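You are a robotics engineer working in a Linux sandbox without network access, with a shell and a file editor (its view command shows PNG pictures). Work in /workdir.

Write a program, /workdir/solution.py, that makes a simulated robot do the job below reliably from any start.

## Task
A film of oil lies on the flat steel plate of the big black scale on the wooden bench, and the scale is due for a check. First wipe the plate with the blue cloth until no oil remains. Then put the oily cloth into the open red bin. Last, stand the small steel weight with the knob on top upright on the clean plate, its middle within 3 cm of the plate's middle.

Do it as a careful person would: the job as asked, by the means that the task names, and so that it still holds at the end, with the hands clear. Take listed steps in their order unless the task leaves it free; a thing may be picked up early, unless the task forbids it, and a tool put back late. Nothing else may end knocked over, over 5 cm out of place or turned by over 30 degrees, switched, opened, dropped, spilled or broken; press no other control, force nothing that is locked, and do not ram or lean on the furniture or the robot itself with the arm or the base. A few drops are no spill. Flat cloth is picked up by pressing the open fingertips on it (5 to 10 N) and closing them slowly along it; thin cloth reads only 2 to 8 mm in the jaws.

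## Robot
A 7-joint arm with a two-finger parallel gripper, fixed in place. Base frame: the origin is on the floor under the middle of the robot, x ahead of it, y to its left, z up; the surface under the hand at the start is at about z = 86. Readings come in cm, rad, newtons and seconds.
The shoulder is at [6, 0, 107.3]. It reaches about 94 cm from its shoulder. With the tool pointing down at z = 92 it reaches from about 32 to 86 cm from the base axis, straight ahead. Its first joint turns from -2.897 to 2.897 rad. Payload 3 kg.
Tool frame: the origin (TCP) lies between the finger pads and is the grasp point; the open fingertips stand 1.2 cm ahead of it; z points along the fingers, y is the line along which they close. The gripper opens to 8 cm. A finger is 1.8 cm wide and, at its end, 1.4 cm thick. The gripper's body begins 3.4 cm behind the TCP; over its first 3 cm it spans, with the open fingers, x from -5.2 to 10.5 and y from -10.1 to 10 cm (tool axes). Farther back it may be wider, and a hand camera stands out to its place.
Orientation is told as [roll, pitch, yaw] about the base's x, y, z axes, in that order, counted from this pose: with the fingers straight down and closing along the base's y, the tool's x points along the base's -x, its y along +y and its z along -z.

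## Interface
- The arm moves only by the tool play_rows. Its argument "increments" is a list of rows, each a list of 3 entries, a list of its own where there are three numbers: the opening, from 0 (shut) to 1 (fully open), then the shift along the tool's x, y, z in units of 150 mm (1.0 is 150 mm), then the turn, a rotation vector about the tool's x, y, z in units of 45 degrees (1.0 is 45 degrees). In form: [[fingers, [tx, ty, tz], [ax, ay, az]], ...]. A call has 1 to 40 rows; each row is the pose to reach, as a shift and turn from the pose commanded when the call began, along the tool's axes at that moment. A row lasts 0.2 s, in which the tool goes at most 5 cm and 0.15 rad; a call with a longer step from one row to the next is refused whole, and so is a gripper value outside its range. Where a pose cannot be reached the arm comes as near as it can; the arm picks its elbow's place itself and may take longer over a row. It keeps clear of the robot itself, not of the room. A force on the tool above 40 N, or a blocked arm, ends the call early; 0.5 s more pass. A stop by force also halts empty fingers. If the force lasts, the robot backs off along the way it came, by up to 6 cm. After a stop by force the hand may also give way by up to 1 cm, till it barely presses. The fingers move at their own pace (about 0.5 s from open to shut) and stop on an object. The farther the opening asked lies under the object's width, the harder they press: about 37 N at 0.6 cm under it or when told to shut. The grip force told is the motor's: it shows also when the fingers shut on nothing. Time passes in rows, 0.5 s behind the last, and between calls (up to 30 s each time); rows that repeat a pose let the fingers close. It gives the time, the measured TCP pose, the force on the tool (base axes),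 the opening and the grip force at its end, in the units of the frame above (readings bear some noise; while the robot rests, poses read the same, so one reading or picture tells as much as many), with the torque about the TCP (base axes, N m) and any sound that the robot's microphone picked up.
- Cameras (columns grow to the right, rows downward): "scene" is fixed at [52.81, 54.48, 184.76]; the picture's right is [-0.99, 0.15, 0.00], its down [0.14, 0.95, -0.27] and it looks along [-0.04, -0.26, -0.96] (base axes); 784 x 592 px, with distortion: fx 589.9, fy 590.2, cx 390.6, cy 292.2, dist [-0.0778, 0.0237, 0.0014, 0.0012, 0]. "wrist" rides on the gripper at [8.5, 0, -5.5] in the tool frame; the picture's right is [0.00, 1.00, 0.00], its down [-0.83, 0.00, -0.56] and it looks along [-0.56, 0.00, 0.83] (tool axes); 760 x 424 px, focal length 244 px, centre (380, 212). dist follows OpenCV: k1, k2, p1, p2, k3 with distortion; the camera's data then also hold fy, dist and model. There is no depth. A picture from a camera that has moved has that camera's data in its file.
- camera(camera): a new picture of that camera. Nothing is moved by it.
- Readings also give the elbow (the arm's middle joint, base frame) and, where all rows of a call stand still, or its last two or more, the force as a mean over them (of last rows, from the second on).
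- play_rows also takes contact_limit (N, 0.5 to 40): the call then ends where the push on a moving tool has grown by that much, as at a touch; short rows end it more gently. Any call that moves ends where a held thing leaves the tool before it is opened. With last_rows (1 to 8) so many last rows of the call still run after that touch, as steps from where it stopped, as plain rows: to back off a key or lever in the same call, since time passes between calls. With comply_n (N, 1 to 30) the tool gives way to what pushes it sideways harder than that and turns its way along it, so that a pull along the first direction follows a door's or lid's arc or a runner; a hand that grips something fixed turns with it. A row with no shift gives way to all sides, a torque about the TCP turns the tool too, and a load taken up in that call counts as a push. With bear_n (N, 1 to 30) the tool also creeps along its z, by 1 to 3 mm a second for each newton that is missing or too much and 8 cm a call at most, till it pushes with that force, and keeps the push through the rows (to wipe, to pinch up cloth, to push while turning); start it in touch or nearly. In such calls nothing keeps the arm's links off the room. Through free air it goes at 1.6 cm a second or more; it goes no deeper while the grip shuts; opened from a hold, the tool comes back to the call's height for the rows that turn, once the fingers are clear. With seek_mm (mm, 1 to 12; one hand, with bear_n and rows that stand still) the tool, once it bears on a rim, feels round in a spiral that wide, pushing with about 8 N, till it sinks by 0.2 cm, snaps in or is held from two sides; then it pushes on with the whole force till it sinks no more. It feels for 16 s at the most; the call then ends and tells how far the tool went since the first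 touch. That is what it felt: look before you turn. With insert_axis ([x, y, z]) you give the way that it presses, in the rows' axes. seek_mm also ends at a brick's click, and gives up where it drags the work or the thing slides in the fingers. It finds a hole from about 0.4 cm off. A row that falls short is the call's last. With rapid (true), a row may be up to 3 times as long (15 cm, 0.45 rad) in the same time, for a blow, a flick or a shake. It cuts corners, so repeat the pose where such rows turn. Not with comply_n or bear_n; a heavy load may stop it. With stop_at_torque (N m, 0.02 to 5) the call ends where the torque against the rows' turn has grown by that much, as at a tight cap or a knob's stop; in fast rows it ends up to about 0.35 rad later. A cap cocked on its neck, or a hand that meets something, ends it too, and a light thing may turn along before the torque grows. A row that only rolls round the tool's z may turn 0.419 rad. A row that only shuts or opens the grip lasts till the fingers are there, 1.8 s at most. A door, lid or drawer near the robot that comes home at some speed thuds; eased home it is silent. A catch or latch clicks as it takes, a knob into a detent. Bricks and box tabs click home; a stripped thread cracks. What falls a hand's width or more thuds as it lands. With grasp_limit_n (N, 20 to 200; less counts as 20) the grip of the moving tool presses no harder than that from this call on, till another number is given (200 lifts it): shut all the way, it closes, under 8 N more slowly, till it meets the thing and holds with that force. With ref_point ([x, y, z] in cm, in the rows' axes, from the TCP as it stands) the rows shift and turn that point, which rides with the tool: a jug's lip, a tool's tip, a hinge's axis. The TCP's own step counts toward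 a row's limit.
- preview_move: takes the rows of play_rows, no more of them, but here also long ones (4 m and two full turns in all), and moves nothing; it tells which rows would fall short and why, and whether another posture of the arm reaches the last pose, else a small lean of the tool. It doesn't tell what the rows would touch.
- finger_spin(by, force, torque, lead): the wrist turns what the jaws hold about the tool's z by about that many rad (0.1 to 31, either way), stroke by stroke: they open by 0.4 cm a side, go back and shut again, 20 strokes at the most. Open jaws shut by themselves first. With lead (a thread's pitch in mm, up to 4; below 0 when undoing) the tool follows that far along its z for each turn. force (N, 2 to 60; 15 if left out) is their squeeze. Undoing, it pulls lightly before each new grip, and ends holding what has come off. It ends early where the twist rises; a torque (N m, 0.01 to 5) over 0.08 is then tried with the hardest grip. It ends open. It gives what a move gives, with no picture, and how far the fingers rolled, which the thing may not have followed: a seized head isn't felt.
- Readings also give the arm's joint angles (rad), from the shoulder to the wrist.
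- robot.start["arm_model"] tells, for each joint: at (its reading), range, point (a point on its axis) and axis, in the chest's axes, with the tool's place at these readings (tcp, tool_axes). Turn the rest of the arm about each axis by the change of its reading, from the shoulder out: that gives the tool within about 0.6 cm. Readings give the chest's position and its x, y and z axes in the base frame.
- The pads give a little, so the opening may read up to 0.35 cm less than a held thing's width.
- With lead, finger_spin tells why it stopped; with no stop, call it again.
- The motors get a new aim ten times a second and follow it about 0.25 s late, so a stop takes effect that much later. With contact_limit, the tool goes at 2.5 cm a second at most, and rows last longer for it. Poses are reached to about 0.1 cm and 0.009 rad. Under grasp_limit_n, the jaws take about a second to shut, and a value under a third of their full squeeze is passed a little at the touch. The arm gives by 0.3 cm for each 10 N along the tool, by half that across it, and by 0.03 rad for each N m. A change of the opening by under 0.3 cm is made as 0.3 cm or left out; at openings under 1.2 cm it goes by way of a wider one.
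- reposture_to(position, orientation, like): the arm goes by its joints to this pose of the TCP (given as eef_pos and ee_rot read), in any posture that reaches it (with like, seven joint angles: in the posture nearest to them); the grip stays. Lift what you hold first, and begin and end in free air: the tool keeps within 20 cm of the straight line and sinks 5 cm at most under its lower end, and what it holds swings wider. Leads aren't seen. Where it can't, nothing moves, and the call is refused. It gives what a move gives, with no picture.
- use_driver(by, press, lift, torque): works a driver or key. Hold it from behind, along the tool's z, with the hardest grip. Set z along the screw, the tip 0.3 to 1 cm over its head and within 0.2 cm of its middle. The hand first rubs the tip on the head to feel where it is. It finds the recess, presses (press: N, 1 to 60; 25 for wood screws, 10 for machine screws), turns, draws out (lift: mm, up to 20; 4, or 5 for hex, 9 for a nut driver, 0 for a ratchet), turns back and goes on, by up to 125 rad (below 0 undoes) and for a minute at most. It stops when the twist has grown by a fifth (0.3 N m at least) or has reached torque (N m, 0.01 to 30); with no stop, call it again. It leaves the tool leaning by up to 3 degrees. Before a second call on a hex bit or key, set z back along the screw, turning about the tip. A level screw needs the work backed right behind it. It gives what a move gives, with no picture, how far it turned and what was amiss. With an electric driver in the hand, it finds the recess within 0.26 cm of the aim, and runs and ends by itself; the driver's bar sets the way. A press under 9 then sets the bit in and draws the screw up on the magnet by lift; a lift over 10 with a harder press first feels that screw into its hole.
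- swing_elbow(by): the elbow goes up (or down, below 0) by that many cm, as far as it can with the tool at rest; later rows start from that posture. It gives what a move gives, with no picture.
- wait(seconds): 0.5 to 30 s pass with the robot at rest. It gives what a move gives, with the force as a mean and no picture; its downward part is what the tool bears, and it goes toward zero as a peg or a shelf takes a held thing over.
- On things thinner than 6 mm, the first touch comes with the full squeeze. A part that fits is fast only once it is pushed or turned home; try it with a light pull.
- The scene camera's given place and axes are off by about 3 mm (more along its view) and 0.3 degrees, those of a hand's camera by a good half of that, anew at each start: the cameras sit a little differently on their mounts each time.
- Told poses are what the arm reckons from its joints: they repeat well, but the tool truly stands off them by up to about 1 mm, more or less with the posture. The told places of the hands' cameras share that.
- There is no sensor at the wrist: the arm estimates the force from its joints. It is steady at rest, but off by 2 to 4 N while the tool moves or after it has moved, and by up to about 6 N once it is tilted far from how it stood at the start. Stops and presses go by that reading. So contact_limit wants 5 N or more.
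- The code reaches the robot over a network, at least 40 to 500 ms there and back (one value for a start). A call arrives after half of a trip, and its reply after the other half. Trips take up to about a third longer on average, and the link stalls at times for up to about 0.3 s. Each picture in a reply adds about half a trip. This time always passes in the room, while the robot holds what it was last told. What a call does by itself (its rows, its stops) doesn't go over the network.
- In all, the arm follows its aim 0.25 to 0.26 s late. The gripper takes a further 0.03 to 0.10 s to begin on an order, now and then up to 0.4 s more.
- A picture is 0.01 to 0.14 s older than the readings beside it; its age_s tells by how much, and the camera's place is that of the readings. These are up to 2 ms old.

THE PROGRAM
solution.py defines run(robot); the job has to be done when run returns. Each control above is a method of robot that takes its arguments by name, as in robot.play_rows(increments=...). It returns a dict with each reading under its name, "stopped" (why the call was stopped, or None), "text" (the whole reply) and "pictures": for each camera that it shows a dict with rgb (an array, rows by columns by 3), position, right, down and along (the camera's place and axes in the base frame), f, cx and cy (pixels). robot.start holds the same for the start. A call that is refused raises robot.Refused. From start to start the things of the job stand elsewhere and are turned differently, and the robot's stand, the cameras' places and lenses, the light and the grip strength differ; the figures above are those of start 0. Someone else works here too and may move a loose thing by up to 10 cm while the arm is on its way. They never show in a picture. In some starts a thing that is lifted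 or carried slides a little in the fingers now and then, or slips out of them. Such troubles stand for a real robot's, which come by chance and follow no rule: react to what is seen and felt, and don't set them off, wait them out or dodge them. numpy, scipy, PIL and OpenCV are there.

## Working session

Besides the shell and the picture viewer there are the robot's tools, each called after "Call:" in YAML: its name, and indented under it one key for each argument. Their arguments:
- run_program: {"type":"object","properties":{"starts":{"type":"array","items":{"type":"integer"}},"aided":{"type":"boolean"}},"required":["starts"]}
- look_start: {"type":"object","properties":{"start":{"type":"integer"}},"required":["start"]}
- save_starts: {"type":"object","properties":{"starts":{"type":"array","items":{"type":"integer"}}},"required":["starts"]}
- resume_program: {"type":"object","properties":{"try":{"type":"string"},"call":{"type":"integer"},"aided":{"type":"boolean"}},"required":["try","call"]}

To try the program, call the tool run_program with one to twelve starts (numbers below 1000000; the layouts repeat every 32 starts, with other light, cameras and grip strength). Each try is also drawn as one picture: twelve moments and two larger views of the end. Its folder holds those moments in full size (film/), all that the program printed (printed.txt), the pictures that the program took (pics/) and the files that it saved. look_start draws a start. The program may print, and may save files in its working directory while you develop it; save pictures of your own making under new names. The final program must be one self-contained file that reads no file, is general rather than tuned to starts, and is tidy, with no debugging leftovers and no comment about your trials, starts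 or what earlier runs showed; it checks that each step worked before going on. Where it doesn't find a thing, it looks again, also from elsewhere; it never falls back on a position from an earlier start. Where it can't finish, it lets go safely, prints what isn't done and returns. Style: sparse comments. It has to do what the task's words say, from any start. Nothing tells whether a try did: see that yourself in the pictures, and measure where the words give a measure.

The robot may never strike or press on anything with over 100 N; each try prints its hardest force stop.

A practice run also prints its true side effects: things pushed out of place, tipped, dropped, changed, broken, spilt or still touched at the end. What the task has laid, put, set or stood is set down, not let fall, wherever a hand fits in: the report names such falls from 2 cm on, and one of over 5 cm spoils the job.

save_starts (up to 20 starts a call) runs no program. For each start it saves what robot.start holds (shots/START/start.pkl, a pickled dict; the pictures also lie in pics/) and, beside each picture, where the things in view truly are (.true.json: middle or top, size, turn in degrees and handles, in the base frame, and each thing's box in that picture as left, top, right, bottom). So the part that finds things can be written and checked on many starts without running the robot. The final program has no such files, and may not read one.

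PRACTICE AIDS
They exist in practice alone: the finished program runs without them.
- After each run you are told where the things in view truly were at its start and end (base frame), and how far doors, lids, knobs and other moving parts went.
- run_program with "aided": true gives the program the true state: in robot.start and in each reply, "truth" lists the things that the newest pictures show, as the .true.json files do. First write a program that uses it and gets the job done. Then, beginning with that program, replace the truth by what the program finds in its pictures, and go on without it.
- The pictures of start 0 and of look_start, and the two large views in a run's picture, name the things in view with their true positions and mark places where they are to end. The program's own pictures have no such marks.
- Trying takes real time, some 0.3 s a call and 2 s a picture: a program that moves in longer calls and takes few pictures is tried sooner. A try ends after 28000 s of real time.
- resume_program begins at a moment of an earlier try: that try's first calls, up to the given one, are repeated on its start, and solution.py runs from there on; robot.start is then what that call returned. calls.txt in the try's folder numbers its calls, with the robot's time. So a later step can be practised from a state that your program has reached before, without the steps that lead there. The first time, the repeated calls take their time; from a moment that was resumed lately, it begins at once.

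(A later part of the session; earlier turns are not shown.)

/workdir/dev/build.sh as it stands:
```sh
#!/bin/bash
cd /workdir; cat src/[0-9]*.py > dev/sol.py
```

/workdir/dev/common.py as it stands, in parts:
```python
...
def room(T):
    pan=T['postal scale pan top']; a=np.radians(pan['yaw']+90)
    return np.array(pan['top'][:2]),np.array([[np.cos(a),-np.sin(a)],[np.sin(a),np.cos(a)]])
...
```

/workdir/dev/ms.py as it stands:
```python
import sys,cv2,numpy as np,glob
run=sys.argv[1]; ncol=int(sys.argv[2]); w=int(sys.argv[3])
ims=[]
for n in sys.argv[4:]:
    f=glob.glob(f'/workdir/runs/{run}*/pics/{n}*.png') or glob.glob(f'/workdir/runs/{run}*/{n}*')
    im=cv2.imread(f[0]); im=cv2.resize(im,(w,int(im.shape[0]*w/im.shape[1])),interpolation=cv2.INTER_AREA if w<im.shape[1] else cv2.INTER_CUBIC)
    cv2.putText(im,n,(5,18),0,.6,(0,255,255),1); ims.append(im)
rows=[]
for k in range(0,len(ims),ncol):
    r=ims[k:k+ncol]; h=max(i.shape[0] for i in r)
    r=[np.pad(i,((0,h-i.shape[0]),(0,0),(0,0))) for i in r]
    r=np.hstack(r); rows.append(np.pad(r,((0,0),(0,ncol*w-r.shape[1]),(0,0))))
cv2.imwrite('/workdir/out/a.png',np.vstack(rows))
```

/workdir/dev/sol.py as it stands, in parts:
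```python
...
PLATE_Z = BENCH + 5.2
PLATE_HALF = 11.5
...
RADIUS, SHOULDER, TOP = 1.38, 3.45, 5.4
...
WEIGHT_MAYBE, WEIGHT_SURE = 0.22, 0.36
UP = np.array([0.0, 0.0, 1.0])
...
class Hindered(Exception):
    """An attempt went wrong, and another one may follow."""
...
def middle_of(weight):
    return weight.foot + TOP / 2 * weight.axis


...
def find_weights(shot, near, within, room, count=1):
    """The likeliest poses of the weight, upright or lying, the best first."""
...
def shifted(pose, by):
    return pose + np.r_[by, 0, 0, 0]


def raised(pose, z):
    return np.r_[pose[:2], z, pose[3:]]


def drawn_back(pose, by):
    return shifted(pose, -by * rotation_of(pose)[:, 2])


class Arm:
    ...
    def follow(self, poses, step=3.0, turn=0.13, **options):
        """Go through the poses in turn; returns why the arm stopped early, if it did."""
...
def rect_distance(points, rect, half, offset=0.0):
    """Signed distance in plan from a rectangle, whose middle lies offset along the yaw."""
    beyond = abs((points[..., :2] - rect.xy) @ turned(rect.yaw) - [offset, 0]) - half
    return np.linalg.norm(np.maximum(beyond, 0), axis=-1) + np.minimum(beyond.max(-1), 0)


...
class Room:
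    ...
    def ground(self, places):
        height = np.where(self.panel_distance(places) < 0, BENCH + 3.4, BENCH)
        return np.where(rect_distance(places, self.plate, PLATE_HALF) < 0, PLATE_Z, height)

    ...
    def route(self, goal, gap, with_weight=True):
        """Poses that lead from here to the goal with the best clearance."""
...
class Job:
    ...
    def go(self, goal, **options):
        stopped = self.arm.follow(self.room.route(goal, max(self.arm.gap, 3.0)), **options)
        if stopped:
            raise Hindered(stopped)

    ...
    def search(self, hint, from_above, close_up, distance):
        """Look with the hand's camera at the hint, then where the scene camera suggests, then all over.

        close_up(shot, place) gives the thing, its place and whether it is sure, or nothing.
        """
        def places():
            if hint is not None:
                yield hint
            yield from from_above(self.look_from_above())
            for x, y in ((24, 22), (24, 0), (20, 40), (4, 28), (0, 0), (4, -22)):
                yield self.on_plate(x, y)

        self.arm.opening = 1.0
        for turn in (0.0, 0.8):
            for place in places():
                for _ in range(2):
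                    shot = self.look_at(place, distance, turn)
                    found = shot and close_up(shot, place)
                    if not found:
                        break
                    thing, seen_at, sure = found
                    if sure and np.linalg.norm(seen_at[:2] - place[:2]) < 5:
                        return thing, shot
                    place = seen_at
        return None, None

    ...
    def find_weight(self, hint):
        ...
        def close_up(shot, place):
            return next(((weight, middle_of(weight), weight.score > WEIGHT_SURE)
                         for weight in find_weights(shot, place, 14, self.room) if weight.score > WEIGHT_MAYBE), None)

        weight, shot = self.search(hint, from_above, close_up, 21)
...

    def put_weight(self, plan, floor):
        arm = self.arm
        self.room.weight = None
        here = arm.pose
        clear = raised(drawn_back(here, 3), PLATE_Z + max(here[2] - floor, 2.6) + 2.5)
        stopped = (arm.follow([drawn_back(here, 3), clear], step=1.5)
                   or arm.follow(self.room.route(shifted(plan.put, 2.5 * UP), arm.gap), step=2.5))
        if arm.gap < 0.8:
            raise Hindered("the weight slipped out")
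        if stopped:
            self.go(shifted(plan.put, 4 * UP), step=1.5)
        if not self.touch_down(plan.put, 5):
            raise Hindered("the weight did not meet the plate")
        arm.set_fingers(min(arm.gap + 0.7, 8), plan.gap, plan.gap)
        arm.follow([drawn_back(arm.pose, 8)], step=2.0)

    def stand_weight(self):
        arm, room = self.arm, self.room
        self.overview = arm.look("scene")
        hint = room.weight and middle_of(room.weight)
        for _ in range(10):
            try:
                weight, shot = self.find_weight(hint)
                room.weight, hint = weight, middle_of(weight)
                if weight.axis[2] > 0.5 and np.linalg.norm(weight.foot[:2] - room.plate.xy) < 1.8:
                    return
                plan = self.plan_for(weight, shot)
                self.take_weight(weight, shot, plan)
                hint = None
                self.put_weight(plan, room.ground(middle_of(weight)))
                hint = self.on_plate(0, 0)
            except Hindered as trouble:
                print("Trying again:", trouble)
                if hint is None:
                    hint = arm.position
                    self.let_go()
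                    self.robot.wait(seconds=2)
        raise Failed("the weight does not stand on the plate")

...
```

View /workdir/runs/014_start225/film.png

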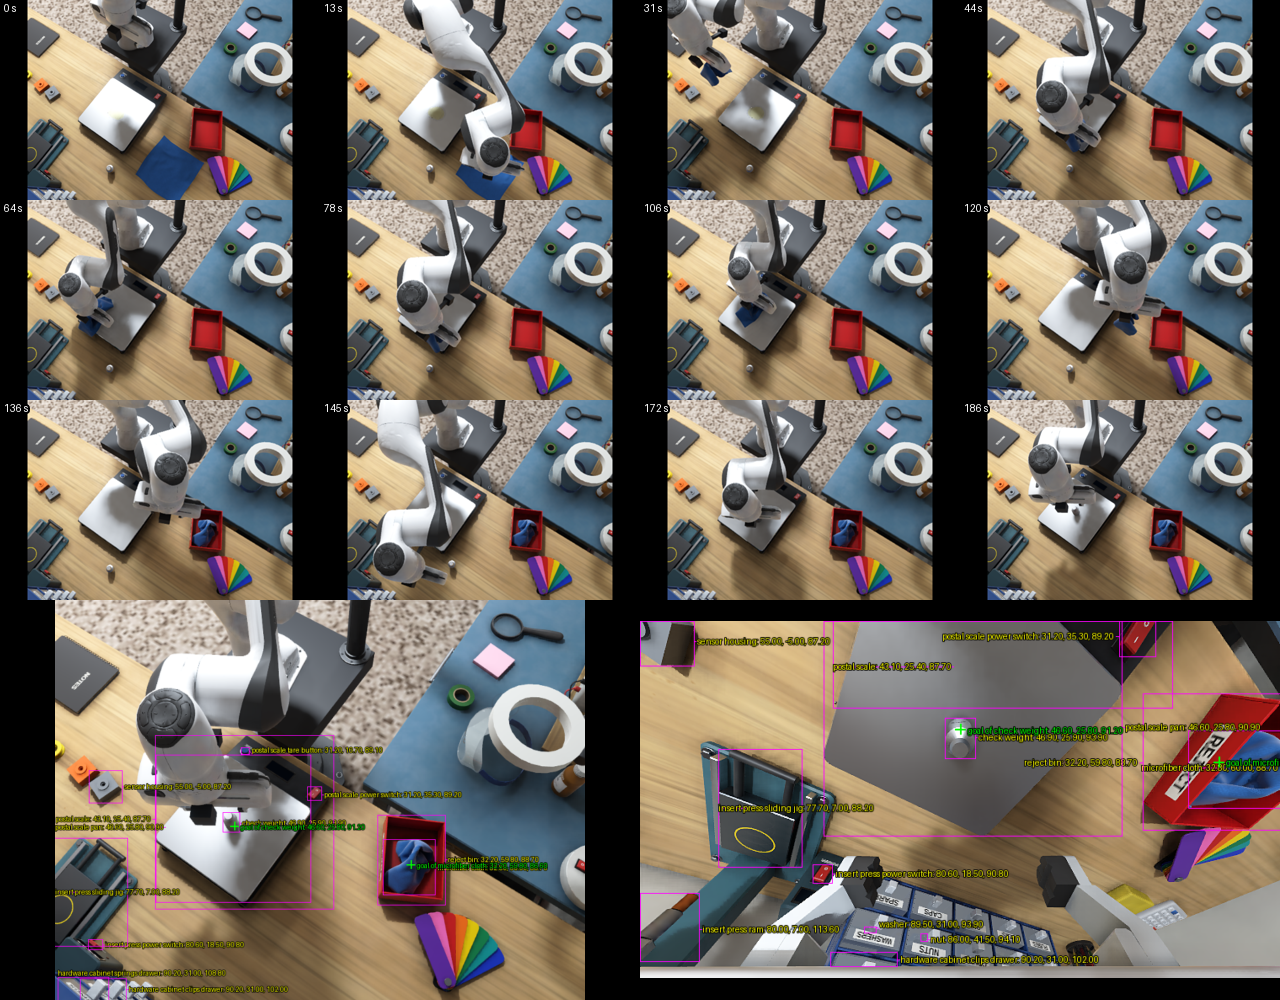

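```bash
cd /workdir; python - <<'EOF'
p='/workdir/src/70_job.py'; s=open(p).read()
def rep(a,b):
    global s
    assert s.count(a)==1,a
    s=s.replace(a,b)
rep('''        here = arm.pose
        clear = raised(drawn_back(here, 3), PLATE_Z + max(here[2] - floor, 2.6) + 2.5)
        stopped = (arm.follow([drawn_back(here, 3), clear], step=1.5)
                   or arm.follow(self.room.route(shifted(plan.put, 2.5 * UP), arm.gap), step=2.5))
        if arm.gap < 0.8:
            raise Hindered("the weight slipped out")
        if stopped:
            self.go(shifted(plan.put, 4 * UP), step=1.5)
''','''        # High enough to clear the plate even if the weight slides down to its knob.
        over = raised(plan.put, PLATE_Z + TOP + 2.5)
        clear = drawn_back(arm.pose, 3)
        stopped = (arm.follow([clear, raised(clear, over[2])], step=1.5)
                   or arm.follow(self.room.route(over, arm.gap), step=2.5))
        if arm.gap < 0.8:
            raise Hindered("the weight slipped out")
        if stopped:
            self.go(over, step=1.5)
''')
rep("def put_weight(self, plan, floor):","def put_weight(self, plan):")
rep("self.put_weight(plan, room.ground(middle_of(weight)))","self.put_weight(plan)")
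rep('''            return next(((weight, middle_of(weight), weight.score > WEIGHT_SURE)
                         for weight in find_weights(shot, place, 14, self.room) if weight.score > WEIGHT_MAYBE), None)
''','''            for weight in find_weights(shot, place, 14, self.room):
                if weight.score > WEIGHT_MAYBE:
                    # It shows faintly against the steel, but nothing else lies there.
                    on_steel = rect_distance(middle_of(weight), self.room.plate, PLATE_HALF) < -3
                    return weight, middle_of(weight), weight.score > WEIGHT_SURE or on_steel
            return None
''')
rep('''            for place in places():
                for _ in range(2):
''','''            for place in places():
                was_sure = False
                for _ in range(2):
''')
rep('''                    if sure and np.linalg.norm(seen_at[:2] - place[:2]) < 5:
                        return thing, shot
                    place = seen_at
''','''                    if (sure or was_sure) and np.linalg.norm(seen_at[:2] - place[:2]) < 5:
                        return thing, shot
                    place, was_sure = seen_at, sure
''')
open(p,'w').write(s)
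EOF
bash dev/build.sh; cp dev/sol.py solution.py
```

```text
(no output)
```

Call:
run_program:
  starts: [232,233,234,235,236,237,238,239]

```text
start 232: the program ran to its end; ended at 181 s after 70 calls; force stops 0; side effects: none; picture: runs/015_start232/film.png
truly, at the start (base frame, cm): microfiber cloth middle [53.2, 45.8, 86.1], its own corners [[43.4, 56.1, 86.2], [42.9, 36.6, 86.1], [62.1, 35.9, 86.1], [63.1, 55.5, 86.1]], 100% lying open; reject bin middle [33.8, 43.8, 88.7], turned 93.0 degrees; check weight middle [66.0, 22.0, 88.7], turned 4.0 degrees; postal scale pan top top [46.6, 16.0, 91.2], turned -90.0 degrees; postal scale tare button middle [31.3, 6.8, 89.1], slid to -0.0 (shut 0.0, open 0.2); postal scale pan middle [46.6, 16.0, 90.9], slid to 0.0 (shut -0.1, open 0.9); postal scale middle [43.1, 15.5, 87.7], turned -90.0 degrees; sensor housing middle [55.0, -15.0, 87.2], turned -107.0 degrees; sensor housing middle [55.0, -22.0, 87.2], turned -101.0 degrees; postal scale power switch middle [31.1, 25.4, 89.2], turned to -9.0 degrees (shut -9.0, open 9.0); insert press ram middle [80.0, -3.0, 113.6], slid to -0.0 (shut -0.2, open 7.2); idler wheel middle [55.0, -32.0, 86.8], turned -90.0 degrees
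truly, at the end (base frame, cm): microfiber cloth middle [33.8, 43.8, 88.0], its own corners [[31.7, 48.2, 86.4], [28.6, 38.6, 86.6], [37.6, 42.6, 86.4], [37.7, 46.1, 86.4]], 22% lying open; reject bin middle [33.8, 43.8, 88.7], turned 93.0 degrees; check weight middle [47.2, 15.9, 93.9], turned -1.0 degrees; postal scale pan top top [46.6, 16.0, 91.2], turned -90.0 degrees; postal scale pan middle [46.6, 16.0, 90.9], slid to 0.01 (shut -0.1, open 0.9); postal scale middle [43.1, 15.5, 87.7], turned -90.0 degrees; postal scale power switch middle [31.1, 25.4, 89.2], turned to -9.0 degrees (shut -9.0, open 9.0); insert press power switch middle [80.6, 8.5, 90.8], turned to -9.0 degrees (shut -9.0, open 9.0); insert press ram middle [80.0, -3.0, 113.6], slid to -0.0 (shut -0.2, open 7.2); sensor housing middle [55.0, -15.0, 87.2], turned -107.0 degrees; disc magnet middle [87.0, 29.0, 107.6], turned -90.0 degrees; insert press sliding jig middle [77.7, -3.0, 88.2], slid to 0.0 (shut 0.0, open 10.0); disc magnet middle [87.0, 31.5, 107.6], turned -90.0 degrees; star knob middle [86.5, 31.5, 101.8], turned -6.0 degrees; hardware cabinet springs drawer middle [90.2, 21.0, 108.8], slid to 0.0 (shut 0.0, open 12.5); disc magnet middle [87.0, 34.0, 107.6], turned -90.0 degrees
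truly, parts that move: postal scale tare button slides from 0 (shut) to 2 (open) mm: -0 at the start, -0 to -0 on the way, -0 at the end; postal scale pan slides from -1 (shut) to 9 (open) mm: 0 at the start, 0 to 0.6 on the way, 0.1 at the end; postal scale power switch turns from -9 (shut) to 9 (open) degrees: -9 at the start, -9 to -9 on the way, -9 at the end; insert press ram slides from -2 (shut) to 72 (open) mm: -0 at the start, -0 to -0 on the way, -0 at the end; insert press power switch turns from -9 (shut) to 9 (open) degrees: -9 at the start, -9 to -9 on the way, -9 at the end; insert press sliding jig slides from 0 (shut) to 100 (open) mm: 0 at the start, 0 to 0 on the way, 0 at the end; color fan deck purple leaf turns from -80 (shut) to 80 (open) degrees: 42 at the start, 42 to 42 on the way, 42 at the end; color fan deck pink leaf turns from -80 (shut) to 80 (open) degrees: 30 at the start, 30 to 30 on the way, 30 at the end
The plate is wiped, the cloth is in the bin and the weight stands on the plate.

start 233: the program ran to its end; ended at 176 s after 72 calls; force stops 0; side effects: none; picture: runs/015_start233/film.png
truly, at the start (base frame, cm): microfiber cloth middle [48.2, 45.8, 86.1], its own corners [[38.4, 56.1, 86.2], [37.9, 36.6, 86.1], [57.1, 35.9, 86.1], [58.1, 55.5, 86.1]], 100% lying open; reject bin middle [28.7, 45.8, 88.7], turned 12.0 degrees; check weight middle [74.1, 26.3, 88.7], turned 3.0 degrees; postal scale pan top top [41.6, 16.0, 91.2], turned -90.0 degrees; postal scale power switch middle [26.1, 25.4, 89.2], turned to -9.0 degrees (shut -9.0, open 9.0); postal scale pan middle [41.6, 16.0, 90.9], slid to 0.0 (shut -0.1, open 0.9); postal scale middle [38.1, 15.5, 87.7], turned -90.0 degrees;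 magnifier lamp head middle [9.0, 55.4, 120.7], turned to 0.1 degrees (shut -45.0, open 45.0); postal scale tare button middle [26.3, 6.8, 89.1], slid to -0.0 (shut 0.0, open 0.2); color fan deck purple leaf middle [40.2, 62.3, 89.1], turned to 42.0 degrees (shut -80.0, open 80.0); color fan deck pink leaf middle [39.3, 63.2, 88.8], turned to 30.0 degrees (shut -80.0, open 80.0); color fan deck red leaf middle [38.6, 64.2, 88.4], turned to 18.0 degrees (shut -80.0, open 80.0); color fan deck orange leaf middle [38.1, 65.4, 88.1], turned to 6.0 degrees (shut -80.0, open 80.0); color fan deck yellow leaf middle [37.9, 66.6, 87.7], turned to -6.0 degrees (shut -80.0, open 80.0); color fan deck middle [38.0, 66.0, 87.8], turned -80.0 degrees; color fan deck green leaf middle [38.0, 67.9, 87.3], turned to -18.0 degrees (shut -80.0, open 80.0)
truly, at the end (base frame, cm): microfiber cloth middle [28.7, 45.9, 88.2], its own corners [[28.2, 46.5, 86.4], [25.1, 43.9, 87.0], [28.2, 47.4, 87.0], [30.2, 51.8, 86.4]], 21% lying open; reject bin middle [28.7, 45.8, 88.7], turned 12.0 degrees; check weight middle [40.9, 16.4, 93.9], turned 138.0 degrees; postal scale pan top top [41.6, 16.0, 91.2], turned -90.0 degrees; postal scale pan middle [41.6, 16.0, 90.9], slid to 0.01 (shut -0.1, open 0.9); postal scale middle [38.1, 15.6, 87.7], turned -90.0 degrees; postal scale power switch middle [26.1, 25.4, 89.2], turned to -9.0 degrees (shut -9.0, open 9.0); postal scale tare button middle [26.3, 6.8, 89.1], slid to -0.0 (shut 0.0, open 0.2); insert press power switch middle [75.6, 8.5, 90.8], turned to -9.0 degrees (shut -9.0, open 9.0); insert press ram middle [75.0, -3.0, 113.6], slid to -0.0 (shut -0.2, open 7.2); sensor housing middle [50.0, -15.0, 87.2], turned -107.0 degrees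; insert press sliding jig middle [72.7, -3.0, 88.2], slid to 0.0 (shut 0.0, open 10.0); star knob middle [81.5, 31.5, 101.8], turned -6.0 degrees; hardware cabinet springs drawer middle [85.2, 21.0, 108.8], slid to 0.0 (shut 0.0, open 12.5); hardware cabinet clips drawer middle [85.2, 21.0, 102.0], slid to 0.0 (shut 0.0, open 12.5); nut middle [81.0, 31.5, 94.1], turned -90.0 degrees
truly, parts that move: postal scale power switch turns from -9 (shut) to 9 (open) degrees: -9 at the start, -9 to -9 on the way, -9 at the end; postal scale pan slides from -1 (shut) to 9 (open) mm: 0 at the start, 0 to 0.6 on the way, 0.1 at the end; magnifier lamp head turns from -45 (shut) to 45 (open) degrees: 0.1 at the start, 0.1 to 0.1 on the way, 0.1 at the end; postal scale tare button slides from 0 (shut) to 2 (open) mm: -0 at the start, -0 to -0 on the way, -0 at the end; color fan deck purple leaf turns from -80 (shut) to 80 (open) degrees: 42 at the start, 42 to 42 on the way, 42 at the end; color fan deck pink leaf turns from -80 (shut) to 80 (open) degrees: 30 at the start, 30 to 30 on the way, 30 at the end; color fan deck red leaf turns from -80 (shut) to 80 (open) degrees: 18 at the start, 18 to 18 on the way, 18 at the end; color fan deck orange leaf turns from -80 (shut) to 80 (open) degrees: 6 at the start, 6 to 6 on the way, 6 at the end
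The plate is wiped, the cloth is in the bin and the weight stands on the plate.

start 234: the program ran to its end; ended at 194 s after 79 calls; force stops 0; side effects: none; picture: runs/015_start234/film.png
truly, at the start (base frame, cm): microfiber cloth middle [58.2, 45.8, 86.1], its own corners [[48.4, 56.1, 86.2], [47.9, 36.6, 86.1], [67.1, 35.9, 86.1], [68.1, 55.5, 86.1]], 100% lying open; reject bin middle [39.0, 45.6, 88.7], turned -102.0 degrees; check weight middle [75.0, 43.9, 88.7], turned 9.0 degrees; postal scale pan top top [51.6, 16.0, 91.2], turned -90.0 degrees; postal scale pan middle [51.6, 16.0, 90.9], slid to 0.0 (shut -0.1, open 0.9); postal scale middle [48.1, 15.5, 87.7], turned -90.0 degrees; postal scale power switch middle [36.1, 25.4, 89.2], turned to -9.0 degrees (shut -9.0, open 9.0); postal scale tare button middle [36.3, 6.8, 89.1], slid to -0.0 (shut 0.0, open 0.2)
truly, at the end (base frame, cm): microfiber cloth middle [38.6, 46.0, 88.2], its own corners [[39.7, 51.1, 86.5], [33.0, 41.5, 86.4], [36.8, 44.6, 86.4], [39.7, 51.4, 86.6]], 24% lying open; reject bin middle [39.0, 45.6, 88.7], turned -102.0 degrees; check weight middle [51.5, 16.5, 93.9], turned 88.0 degrees; postal scale pan top top [51.6, 16.0, 91.2], turned -90.0 degrees; postal scale pan middle [51.6, 16.0, 90.9], slid to 0.01 (shut -0.1, open 0.9); postal scale middle [48.1, 15.5, 87.7], turned -90.0 degrees; insert press power switch middle [85.6, 8.5, 90.8], turned to -9.0 degrees (shut -9.0, open 9.0); insert press ram middle [85.0, -3.0, 113.6], slid to -0.0 (shut -0.2, open 7.2); sensor housing middle [60.0, -15.0, 87.2], turned -107.0 degrees; insert press sliding jig middle [82.7, -3.0, 88.2], slid to 0.0 (shut 0.0, open 10.0); star knob middle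 [91.5, 31.5, 101.8], turned -6.0 degrees; hardware cabinet springs drawer middle [95.2, 21.0, 108.8], slid to 0.0 (shut 0.0, open 12.5); hardware cabinet clips drawer middle [95.2, 21.0, 102.0], slid to 0.0 (shut 0.0, open 12.5); nut middle [91.0, 31.5, 94.1], turned -90.0 degrees; washer middle [94.5, 21.0, 93.9], turned -90.0 degrees; hardware cabinet washers drawer middle [95.2, 21.0, 95.2], slid to 0.0 (shut 0.0, open 12.5)
truly, parts that move: postal scale pan slides from -1 (shut) to 9 (open) mm: 0 at the start, 0 to 0.6 on the way, 0.1 at the end; postal scale power switch turns from -9 (shut) to 9 (open) degrees: -9 at the start, -9 to -9 on the way, -9 at the end; postal scale tare button slides from 0 (shut) to 2 (open) mm: -0 at the start, -0 to -0 on the way, -0 at the end; insert press ram slides from -2 (shut) to 72 (open) mm: -0 at the start, -0 to -0 on the way, -0 at the end; insert press power switch turns from -9 (shut) to 9 (open) degrees: -9 at the start, -9 to -9 on the way, -9 at the end; insert press sliding jig slides from 0 (shut) to 100 (open) mm: 0 at the start, 0 to 0 on the way, 0 at the end; color fan deck purple leaf turns from -80 (shut) to 80 (open) degrees: 42 at the start, 42 to 42 on the way, 42 at the end; color fan deck pink leaf turns from -80 (shut) to 80 (open) degrees: 30 at the start, 30 to 30 on the way, 30 at the end
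Trying again: the weight is not where it was seen
The plate is wiped, the cloth is in the bin and the weight stands on the plate.

start 235: the program ran to its end; ended at 203 s after 79 calls; force stops 0; side effects: none; picture: runs/015_start235/film.png
truly, at the start (base frame, cm): microfiber cloth middle [53.2, 50.8, 86.1], its own corners [[43.4, 61.1, 86.2], [42.9, 41.6, 86.1], [62.1, 40.9, 86.1], [63.1, 60.5, 86.1]], 100% lying open; reject bin middle [32.2, 51.0, 88.7], turned -15.0 degrees; check weight middle [64.4, 25.0, 88.7], turned -52.0 degrees; postal scale pan top top [46.6, 21.0, 91.2], turned -90.0 degrees; postal scale pan middle [46.6, 21.0, 90.9], slid to 0.0 (shut -0.1, open 0.9); postal scale middle [43.1, 20.5, 87.7], turned -90.0 degrees; insert press ram middle [80.0, 2.0, 113.6], slid to -0.0 (shut -0.2, open 7.2); postal scale tare button middle [31.3, 11.8, 89.1], slid to -0.0 (shut 0.0, open 0.2); postal scale power switch middle [31.1, 30.4, 89.2], turned to -9.0 degrees (shut -9.0, open 9.0); sensor housing middle [55.0, -10.0, 87.2], turned -107.0 degrees; insert press power switch middle [80.6, 13.5, 90.8], turned to -9.0 degrees (shut -9.0, open 9.0); insert press sliding jig middle [77.7, 2.0, 88.2], slid to 0.0 (shut 0.0, open 10.0); hardware cabinet springs drawer middle [90.2, 26.0, 108.8], slid to 0.0 (shut 0.0, open 12.5); sensor housing middle [55.0, -17.0, 87.2], turned -101.0 degrees; washer middle [86.0, 26.0, 93.9], turned -90.0 degrees; hardware cabinet clips drawer middle [90.2, 26.0, 102.0], slid to 0.0 (shut 0.0, open 12.5)
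truly, at the end (base frame, cm): microfiber cloth middle [31.3, 50.6, 87.9], its own corners [[29.7, 51.3, 86.4], [25.8, 56.7, 87.1], [32.5, 52.7, 86.4], [36.5, 45.7, 86.4]], 22% lying open; reject bin middle [32.2, 51.0, 88.7], turned -15.0 degrees; check weight middle [46.9, 20.9, 93.9], turned -38.0 degrees; postal scale pan top top [46.6, 21.0, 91.2], turned -90.0 degrees; postal scale pan middle [46.6, 21.0, 90.9], slid to 0.01 (shut -0.1, open 0.9); postal scale middle [43.1, 20.5, 87.7], turned -90.0 degrees; postal scale power switch middle [31.1, 30.4, 89.2], turned to -9.0 degrees (shut -9.0, open 9.0); insert press power switch middle [80.6, 13.5, 90.8], turned to -9.0 degrees (shut -9.0, open 9.0); insert press ram middle [80.0, 2.0, 113.6], slid to -0.0 (shut -0.2, open 7.2); sensor housing middle [55.0, -10.0, 87.2], turned -107.0 degrees; washer middle [86.0, 26.0, 93.9], turned -90.0 degrees; insert press sliding jig middle [77.7, 2.0, 88.2], slid to 0.0 (shut 0.0, open 10.0); star knob middle [86.5, 36.5, 101.8], turned -6.0 degrees; hardware cabinet springs drawer middle [90.2, 26.0, 108.8], slid to 0.0 (shut 0.0, open 12.5); hardware cabinet clips drawer middle [90.2, 26.0, 102.0], slid to 0.0 (shut 0.0, open 12.5); nut middle [86.0, 36.5, 94.1], turned -90.0 degrees
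truly, parts that move: postal scale pan slides from -1 (shut) to 9 (open) mm: 0 at the start, 0 to 0.6 on the way, 0.1 at the end; insert press ram slides from -2 (shut) to 72 (open) mm: -0 at the start, -0 to -0 on the way, -0 at the end; postal scale tare button slides from 0 (shut) to 2 (open) mm: -0 at the start, -0 to -0 on the way, -0 at the end; postal scale power switch turns from -9 (shut) to 9 (open) degrees: -9 at the start, -9 to -9 on the way, -9 at the end; insert press power switch turns from -9 (shut) to 9 (open) degrees: -9 at the start, -9 to -9 on the way, -9 at the end; insert press sliding jig slides from 0 (shut) to 100 (open) mm: 0 at the start, 0 to 0 on the way, 0 at the end; hardware cabinet springs drawer slides from 0 (shut) to 125 (open) mm: 0 at the start, 0 to 0 on the way, 0 at the end; hardware cabinet clips drawer slides from 0 (shut) to 125 (open) mm: 0 at the start, 0 to 0 on the way, 0 at the end
Trying again: the weight is not where it was seen
The plate is wiped, the cloth is in the bin and the weight stands on the plate.

start 236: the program ran to its end; ended at 177 s after 70 calls; force stops 0; side effects: none; picture: runs/015_start236/film.png
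truly, at the start (base frame, cm): microfiber cloth middle [48.2, 45.8, 86.1], its own corners [[38.4, 56.1, 86.2], [37.9, 36.6, 86.1], [57.1, 35.9, 86.1], [58.1, 55.5, 86.1]], 100% lying open; reject bin middle [29.4, 47.7, 88.7], turned 92.0 degrees; check weight middle [70.1, 40.0, 88.7], turned 141.0 degrees; postal scale pan top top [41.6, 16.0, 91.2], turned -90.0 degrees; magnifier lamp head middle [9.0, 55.4, 120.7], turned to 0.1 degrees (shut -45.0, open 45.0); postal scale power switch middle [26.1, 25.4, 89.2], turned to -9.0 degrees (shut -9.0, open 9.0); safety goggles middle [-6.0, 53.0, 89.7], turned 0.0 degrees; color fan deck purple leaf middle [40.2, 62.3, 89.1], turned to 42.0 degrees (shut -80.0, open 80.0); color fan deck pink leaf middle [39.3, 63.2, 88.8], turned to 30.0 degrees (shut -80.0, open 80.0); color fan deck red leaf middle [38.6, 64.2, 88.4], turned to 18.0 degrees (shut -80.0, open 80.0); color fan deck orange leaf middle [38.2, 65.4, 88.1], turned to 6.0 degrees (shut -80.0, open 80.0)
truly, at the end (base frame, cm): microfiber cloth middle [29.8, 48.4, 88.0], its own corners [[26.6, 49.4, 87.0], [33.4, 46.5, 87.1], [30.6, 47.6, 86.4], [30.4, 52.3, 86.8]], 27% lying open; reject bin middle [29.4, 47.7, 88.7], turned 92.0 degrees; check weight middle [41.7, 16.0, 93.9], turned -84.0 degrees; postal scale pan top top [41.6, 16.0, 91.2], turned -90.0 degrees; postal scale pan middle [41.6, 16.0, 90.9], slid to 0.01 (shut -0.1, open 0.9); postal scale middle [38.1, 15.5, 87.7], turned -90.0 degrees; postal scale power switch middle [26.1, 25.4, 89.2], turned to -9.0 degrees (shut -9.0, open 9.0); postal scale tare button middle [26.3, 6.8, 89.1], slid to -0.0 (shut 0.0, open 0.2); insert press power switch middle [75.6, 8.5, 90.8],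 turned to -9.0 degrees (shut -9.0, open 9.0); insert press ram middle [75.0, -3.0, 113.6], slid to -0.0 (shut -0.2, open 7.2); sensor housing middle [50.0, -15.0, 87.2], turned -107.0 degrees; disc magnet middle [82.0, 29.0, 107.6], turned -90.0 degrees; insert press sliding jig middle [72.7, -3.0, 88.2], slid to 0.0 (shut 0.0, open 10.0); disc magnet middle [82.0, 31.5, 107.6], turned -90.0 degrees; star knob middle [81.5, 31.5, 101.8], turned -6.0 degrees; hardware cabinet springs drawer middle [85.2, 21.0, 108.8], slid to 0.0 (shut 0.0, open 12.5)
truly, parts that move: magnifier lamp head turns from -45 (shut) to 45 (open) degrees: 0.1 at the start, 0.1 to 0.1 on the way, 0.1 at the end; postal scale power switch turns from -9 (shut) to 9 (open) degrees: -9 at the start, -9 to -9 on the way, -9 at the end; color fan deck purple leaf turns from -80 (shut) to 80 (open) degrees: 42 at the start, 42 to 42 on the way, 42 at the end; color fan deck pink leaf turns from -80 (shut) to 80 (open) degrees: 30 at the start, 30 to 30 on the way, 30 at the end; color fan deck red leaf turns from -80 (shut) to 80 (open) degrees: 18 at the start, 18 to 18 on the way, 18 at the end; color fan deck orange leaf turns from -80 (shut) to 80 (open) degrees: 6 at the start, 6 to 6 on the way, 6 at the end; postal scale pan slides from -1 (shut) to 9 (open) mm: 0 at the start, 0 to 0.6 on the way, 0.1 at the end; postal scale tare button slides from 0 (shut) to 2 (open) mm: -0 at the start, -0 to -0 on the way, -0 at the end
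The plate is wiped, the cloth is in the bin and the weight stands on the plate.

start 237: the program ran to its end; ended at 19 s after 19 calls; force stops 0; side effects: none; picture: runs/015_start237/film.png
truly, at the start (base frame, cm): microfiber cloth middle [48.2, 45.8, 86.1], its own corners [[38.4, 56.1, 86.2], [37.9, 36.6, 86.1], [57.1, 35.9, 86.1], [58.1, 55.5, 86.1]], 100% lying open; reject bin middle [26.6, 46.5, 88.7], turned -176.0 degrees; check weight middle [68.7, 47.8, 88.7], turned 32.0 degrees; postal scale pan top top [41.6, 16.0, 91.2], turned -90.0 degrees; postal scale pan middle [41.6, 16.0, 90.9], slid to 0.0 (shut -0.1, open 0.9); postal scale middle [38.1, 15.5, 87.7], turned -90.0 degrees; postal scale power switch middle [26.1, 25.4, 89.2], turned to -9.0 degrees (shut -9.0, open 9.0); insert press ram middle [75.0, -3.0, 113.6], slid to -0.0 (shut -0.2, open 7.2); insert press power switch middle [75.6, 8.5, 90.8], turned to -9.0 degrees (shut -9.0, open 9.0); sensor housing middle [50.0, -15.0, 87.2], turned -107.0 degrees; insert press lever middle [75.9, -8.8, 124.7], turned to -0.0 degrees (shut 0.0, open 75.0); hardware cabinet springs drawer middle [85.2, 21.0, 108.8], slid to 0.0 (shut 0.0, open 12.5); insert press sliding jig middle [72.7, -3.0, 88.2], slid to 0.0 (shut 0.0, open 10.0); star knob middle [81.5, 31.5, 101.8], turned -6.0 degrees; hardware cabinet clips drawer middle [85.2, 21.0, 102.0], slid to 0.0 (shut 0.0, open 12.5)
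truly, at the end (base frame, cm): microfiber cloth middle [48.2, 45.8, 86.1], its own corners [[38.4, 56.1, 86.2], [37.9, 36.6, 86.1], [57.1, 35.9, 86.1], [58.1, 55.5, 86.1]], 100% lying open; reject bin middle [26.6, 46.5, 88.7], turned -176.0 degrees; check weight middle [68.7, 47.8, 88.7], turned 32.0 degrees; postal scale pan top top [41.6, 16.0, 91.2], turned -90.0 degrees; postal scale pan middle [41.6, 16.0, 90.9], slid to 0.0 (shut -0.1, open 0.9); postal scale middle [38.1, 15.5, 87.7], turned -90.0 degrees; postal scale tare button middle [26.3, 6.8, 89.1], slid to -0.0 (shut 0.0, open 0.2); postal scale power switch middle [26.1, 25.4, 89.2], turned to -9.0 degrees (shut -9.0, open 9.0); sensor housing middle [50.0, -15.0, 87.2], turned -107.0 degrees; insert press ram middle [75.0, -3.0, 113.6], slid to -0.0 (shut -0.2, open 7.2); sensor housing middle [50.0, -22.0, 87.2], turned -101.0 degrees; insert press power switch middle [75.6, 8.5, 90.8], turned to -9.0 degrees (shut -9.0, open 9.0)
truly, parts that move: postal scale pan slides from -1 (shut) to 9 (open) mm: 0 at the start, 0 to 0 on the way, 0 at the end; postal scale power switch turns from -9 (shut) to 9 (open) degrees: -9 at the start, -9 to -9 on the way, -9 at the end; insert press ram slides from -2 (shut) to 72 (open) mm: -0 at the start, -0 to -0 on the way, -0 at the end; insert press power switch turns from -9 (shut) to 9 (open) degrees: -9 at the start, -9 to -9 on the way, -9 at the end; insert press lever turns from 0 (shut) to 75 (open) degrees: -0 at the start, -0 to -0 on the way, -0 at the end; hardware cabinet springs drawer slides from 0 (shut) to 125 (open) mm: 0 at the start, 0 to 0 on the way, 0 at the end; insert press sliding jig slides from 0 (shut) to 100 (open) mm: 0 at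 the start, 0 to 0 on the way, 0 at the end; hardware cabinet clips drawer slides from 0 (shut) to 125 (open) mm: 0 at the start, 0 to 0 on the way, 0 at the end
Stopped: the cloth was not found. Not done: wiping the plate; putting the cloth into the bin; standing the weight on the plate.

start 238: the program ran to its end; ended at 210 s after 70 calls; force stops 0; side effects: none; picture: runs/015_start238/film.png
truly, at the start (base frame, cm): microfiber cloth middle [58.2, 50.8, 86.1], its own corners [[48.4, 61.1, 86.2], [47.9, 41.6, 86.1], [67.1, 40.9, 86.1], [68.1, 60.5, 86.1]], 100% lying open; reject bin middle [38.7, 53.4, 88.7], turned 98.0 degrees; check weight middle [83.8, 45.9, 88.7], turned -146.0 degrees; postal scale pan top top [51.6, 21.0, 91.2], turned -90.0 degrees; postal scale tare button middle [36.3, 11.8, 89.1], slid to -0.0 (shut 0.0, open 0.2); postal scale pan middle [51.6, 21.0, 90.9], slid to 0.0 (shut -0.1, open 0.9); postal scale middle [48.1, 20.5, 87.7], turned -90.0 degrees; postal scale power switch middle [36.1, 30.4, 89.2], turned to -9.0 degrees (shut -9.0, open 9.0); sensor housing middle [60.0, -10.0, 87.2], turned -107.0 degrees
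truly, at the end (base frame, cm): microfiber cloth middle [39.1, 53.3, 87.9], its own corners [[40.2, 56.8, 86.9], [41.7, 48.7, 86.4], [38.7, 53.3, 86.4], [33.7, 56.8, 86.4]], 22% lying open; reject bin middle [38.7, 53.4, 88.7], turned 98.0 degrees; check weight middle [51.7, 20.9, 93.9], turned 178.0 degrees; postal scale pan top top [51.6, 21.0, 91.2], turned -90.0 degrees; postal scale pan middle [51.6, 21.0, 90.9], slid to 0.01 (shut -0.1, open 0.9); postal scale middle [48.1, 20.5, 87.7], turned -90.0 degrees; postal scale power switch middle [36.1, 30.4, 89.2], turned to -9.0 degrees (shut -9.0, open 9.0); insert press power switch middle [85.6, 13.5, 90.8], turned to -9.0 degrees (shut -9.0, open 9.0); insert press ram middle [85.0, 2.0, 113.6], slid to -0.0 (shut -0.2, open 7.2); sensor housing middle [60.0, -10.0, 87.2], turned -107.0 degrees; insert press sliding jig middle [82.7, 2.0, 88.2], slid to 0.0 (shut 0.0, open 10.0); hardware cabinet springs drawer middle [95.2, 26.0, 108.8], slid to 0.0 (shut 0.0, open 12.5); hardware cabinet clips drawer middle [95.2, 26.0, 102.0], slid to 0.0 (shut 0.0, open 12.5); nut middle [91.0, 36.5, 94.1], turned -90.0 degrees; washer middle [94.5, 26.0, 93.9], turned -90.0 degrees; hardware cabinet washers drawer middle [95.2, 26.0, 95.2], slid to 0.0 (shut 0.0, open 12.5)
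truly, parts that move: postal scale tare button slides from 0 (shut) to 2 (open) mm: -0 at the start, -0 to -0 on the way, -0 at the end; postal scale pan slides from -1 (shut) to 9 (open) mm: 0 at the start, 0 to 0.5 on the way, 0.1 at the end; postal scale power switch turns from -9 (shut) to 9 (open) degrees: -9 at the start, -9 to -9 on the way, -9 at the end; insert press ram slides from -2 (shut) to 72 (open) mm: -0 at the start, -0 to -0 on the way, -0 at the end; insert press power switch turns from -9 (shut) to 9 (open) degrees: -9 at the start, -9 to -9 on the way, -9 at the end; insert press sliding jig slides from 0 (shut) to 100 (open) mm: 0 at the start, 0 to 0 on the way, 0 at the end; color fan deck purple leaf turns from -80 (shut) to 80 (open) degrees: 42 at the start, 42 to 42 on the way, 42 at the end; color fan deck pink leaf turns from -80 (shut) to 80 (open) degrees: 30 at the start, 30 to 30 on the way, 30 at the end
The plate is wiped, the cloth is in the bin and the weight stands on the plate.

start 239: the program ran to its end; ended at 173 s after 70 calls; force stops 0; side effects: none; picture: runs/015_start239/film.png
truly, at the start (base frame, cm): microfiber cloth middle [53.2, 50.8, 86.1], its own corners [[43.4, 61.1, 86.2], [42.9, 41.6, 86.1], [62.1, 40.9, 86.1], [63.1, 60.5, 86.1]], 100% lying open; reject bin middle [32.1, 56.0, 88.7], turned -117.0 degrees; check weight middle [75.7, 45.2, 88.7], turned 160.0 degrees; postal scale pan top top [46.6, 21.0, 91.2], turned -90.0 degrees; insert press lever middle [80.9, -3.8, 124.7], turned to -0.0 degrees (shut 0.0, open 75.0); insert press ram middle [80.0, 2.0, 113.6], slid to -0.0 (shut -0.2, open 7.2); sensor housing middle [55.0, -10.0, 87.2], turned -107.0 degrees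; arbor press ram middle [80.0, -27.0, 110.7], slid to 0.0 (shut -0.2, open 7.2); sensor housing middle [55.0, -17.0, 87.2], turned -101.0 degrees; postal scale pan middle [46.6, 21.0, 90.9], slid to 0.0 (shut -0.1, open 0.9); insert press sliding jig middle [77.7, 2.0, 88.2], slid to 0.0 (shut 0.0, open 10.0); idler wheel middle [55.0, -27.0, 86.8], turned -90.0 degrees; postal scale tare button middle [31.3, 11.8, 89.1], slid to -0.0 (shut 0.0, open 0.2); postal scale middle [43.1, 20.5, 87.7], turned -90.0 degrees; insert press power switch middle [80.6, 13.5, 90.8], turned to -9.0 degrees (shut -9.0, open 9.0); idler wheel middle [55.0, -33.5, 86.8], turned -90.0 degrees
truly, at the end (base frame, cm): microfiber cloth middle [33.1, 56.1, 88.3], its own corners [[30.3, 57.6, 86.4], [34.4, 52.1, 86.4], [33.0, 55.8, 86.4], [37.1, 60.3, 86.5]], 22% lying open; reject bin middle [32.1, 56.0, 88.7], turned -117.0 degrees; check weight middle [47.0, 21.1, 93.9], turned 129.0 degrees; postal scale pan top top [46.6, 21.0, 91.2], turned -90.0 degrees; postal scale pan middle [46.6, 21.0, 90.9], slid to 0.01 (shut -0.1, open 0.9); postal scale middle [43.1, 20.5, 87.7], turned -90.0 degrees; postal scale power switch middle [31.1, 30.4, 89.2], turned to -9.0 degrees (shut -9.0, open 9.0); postal scale tare button middle [31.3, 11.8, 89.1], slid to -0.0 (shut 0.0, open 0.2); insert press power switch middle [80.6, 13.5, 90.8], turned to -9.0 degrees (shut -9.0, open 9.0); insert press ram middle [80.0, 2.0, 113.6], slid to -0.0 (shut -0.2, open 7.2); sensor housing middle [55.0, -10.0, 87.2], turned -107.0 degrees; washer middle [86.0, 26.0, 93.9], turned -90.0 degrees; disc magnet middle [87.0, 34.0, 107.6], turned -90.0 degrees; insert press sliding jig middle [77.7, 2.0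, 88.2], slid to 0.0 (shut 0.0, open 10.0); disc magnet middle [87.0, 36.5, 107.6], turned -90.0 degrees; star knob middle [86.5, 36.5, 101.8], turned -6.0 degrees
truly, parts that move: insert press lever turns from 0 (shut) to 75 (open) degrees: -0 at the start, -0 to -0 on the way, -0 at the end; insert press ram slides from -2 (shut) to 72 (open) mm: -0 at the start, -0 to -0 on the way, -0 at the end; arbor press ram slides from -2 (shut) to 72 (open) mm: 0 at the start, 0 to 0 on the way, 0 at the end; postal scale pan slides from -1 (shut) to 9 (open) mm: 0 at the start, 0 to 0.6 on the way, 0.1 at the end; insert press sliding jig slides from 0 (shut) to 100 (open) mm: 0 at the start, 0 to 0 on the way, 0 at the end; postal scale tare button slides from 0 (shut) to 2 (open) mm: -0 at the start, -0 to -0 on the way, -0 at the end; insert press power switch turns from -9 (shut) to 9 (open) degrees: -9 at the start, -9 to -9 on the way, -9 at the end; postal scale power switch turns from -9 (shut) to 9 (open) degrees: -9 at the start, -9 to -9 on the way, -9 at the end
The plate is wiped, the cloth is in the bin and the weight stands on the plate.
```

```bash
cd /workdir; cut -c1-200 runs/015_start237/trace.txt | head -40; ls runs/015_start237/pics; python dev/ms.py 015_start237 2 760 000_scene 000_wrist 002_wrist
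```

```text
# find_plate ([38.02, 3.73], -2.78)
# find_bin ([26.42, 46.63], 0.06)
# find_wall None
# find_cloth ([48.42, 45.66], 368.96)
1 6.2 [39.85, 4.42, 112.02, 3.51, 0.0, 0.0] F [0.8, 0.3, -0.1] gap 7.99 0.0 q [0.354, -0.703, -0.19, 2.578, -0.124, 1.258, -3.264] swing 
# pic wrist 0
# find_plate None
# find_wall None
# find_weights ([([50.35, -14.82, 87.38], [0.94, -0.34, 0.0], 0.26), ([42.96, 17.09, 92.58], [1.0, 0.08, 0.0], 0.24), ([37.99, 13.49, 92.58], [-0.97, -0.23, 0.0], 0.23)], [None, None])
3 15.4 [35.16, 11.19, 109.96, 3.51, -0.0, -0.01] F [0.5, -0.6, -0.2] gap 7.99 0.0 q [0.419, -0.784, -0.042, 2.688, -0.038, 1.243, -3.107]  
# pic scene 1
# find_cloth ([48.41, 45.66], 368.32)
5 17.0 [35.25, 11.22, 109.95, 3.51, 0.0, 0.01] F [0.4, 0.1, -0.5] gap 7.99 0.0 q [0.421, -0.785, -0.051, 2.69, -0.031, 1.234, -3.114]  
# pic scene 2
# find_cloth ([48.41, 45.65], 368.48)
7 18.6 [35.25, 11.22, 109.96, 3.51, 0.0, 0.01] F [0.4, -0.1, -0.5] gap 7.99 0.1 q [0.421, -0.785, -0.049, 2.69, -0.031, 1.234, -3.112]  
000_scene.json
000_scene.png
000_wrist.json
000_wrist.png
003_wrist.json
003_wrist.png
006_scene.json
006_scene.png
014_scene.json
014_scene.pngTraceback (most recent call last):
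  File "/workdir/dev/ms.py", line 6, in <module>
    im=cv2.imread(f[0]); im=cv2.resize(im,(w,int(im.shape[0]*w/im.shape[1])),interpolation=cv2.INTER_AREA if w<im.shape[1] else cv2.INTER_CUBIC)
                  ~^^^
IndexError: list index out of range
```

View /workdir/out/a.png

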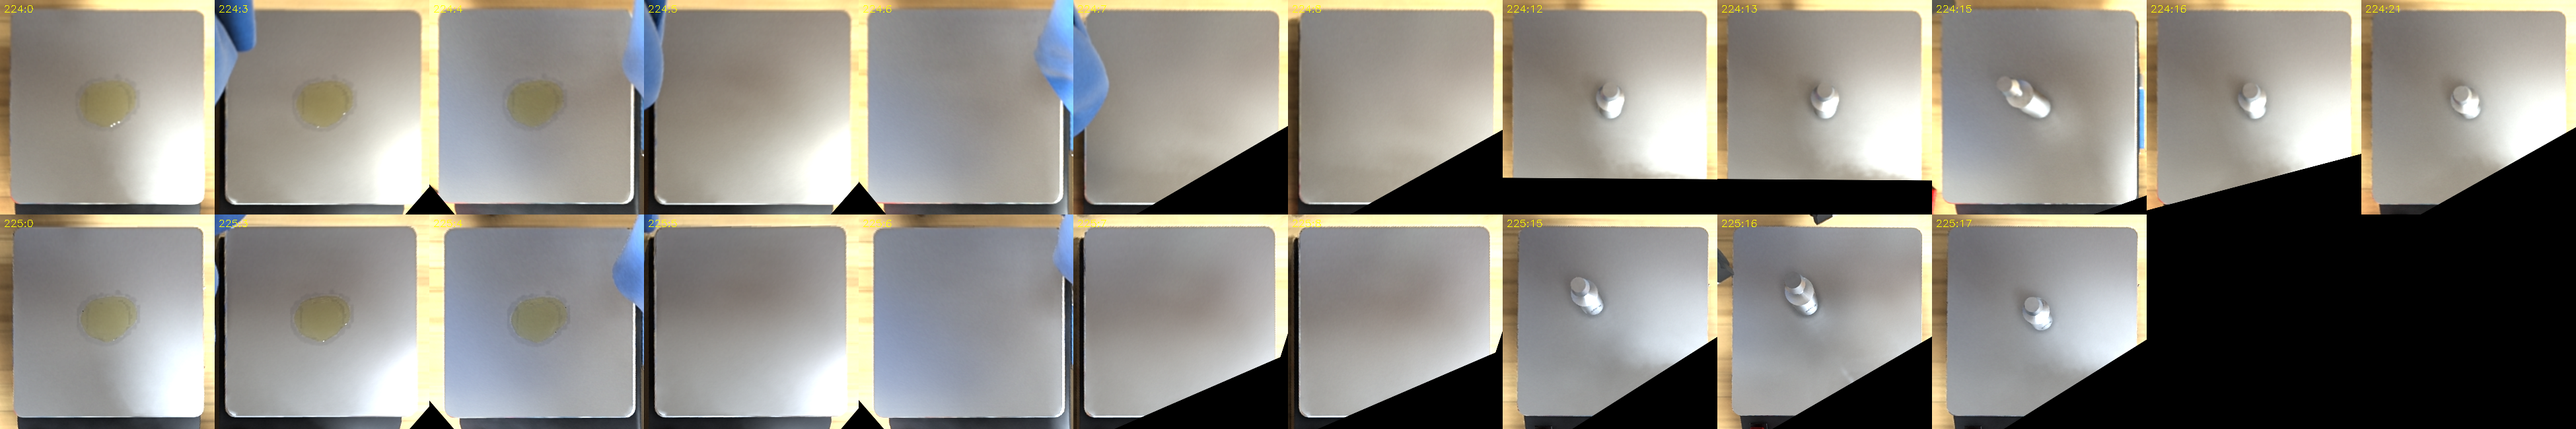

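```bash
cd /workdir; python dev/ms.py 015_start237 2 760 000_scene 000_wrist 003_wrist 006_scene
```

```text
(no output)
```

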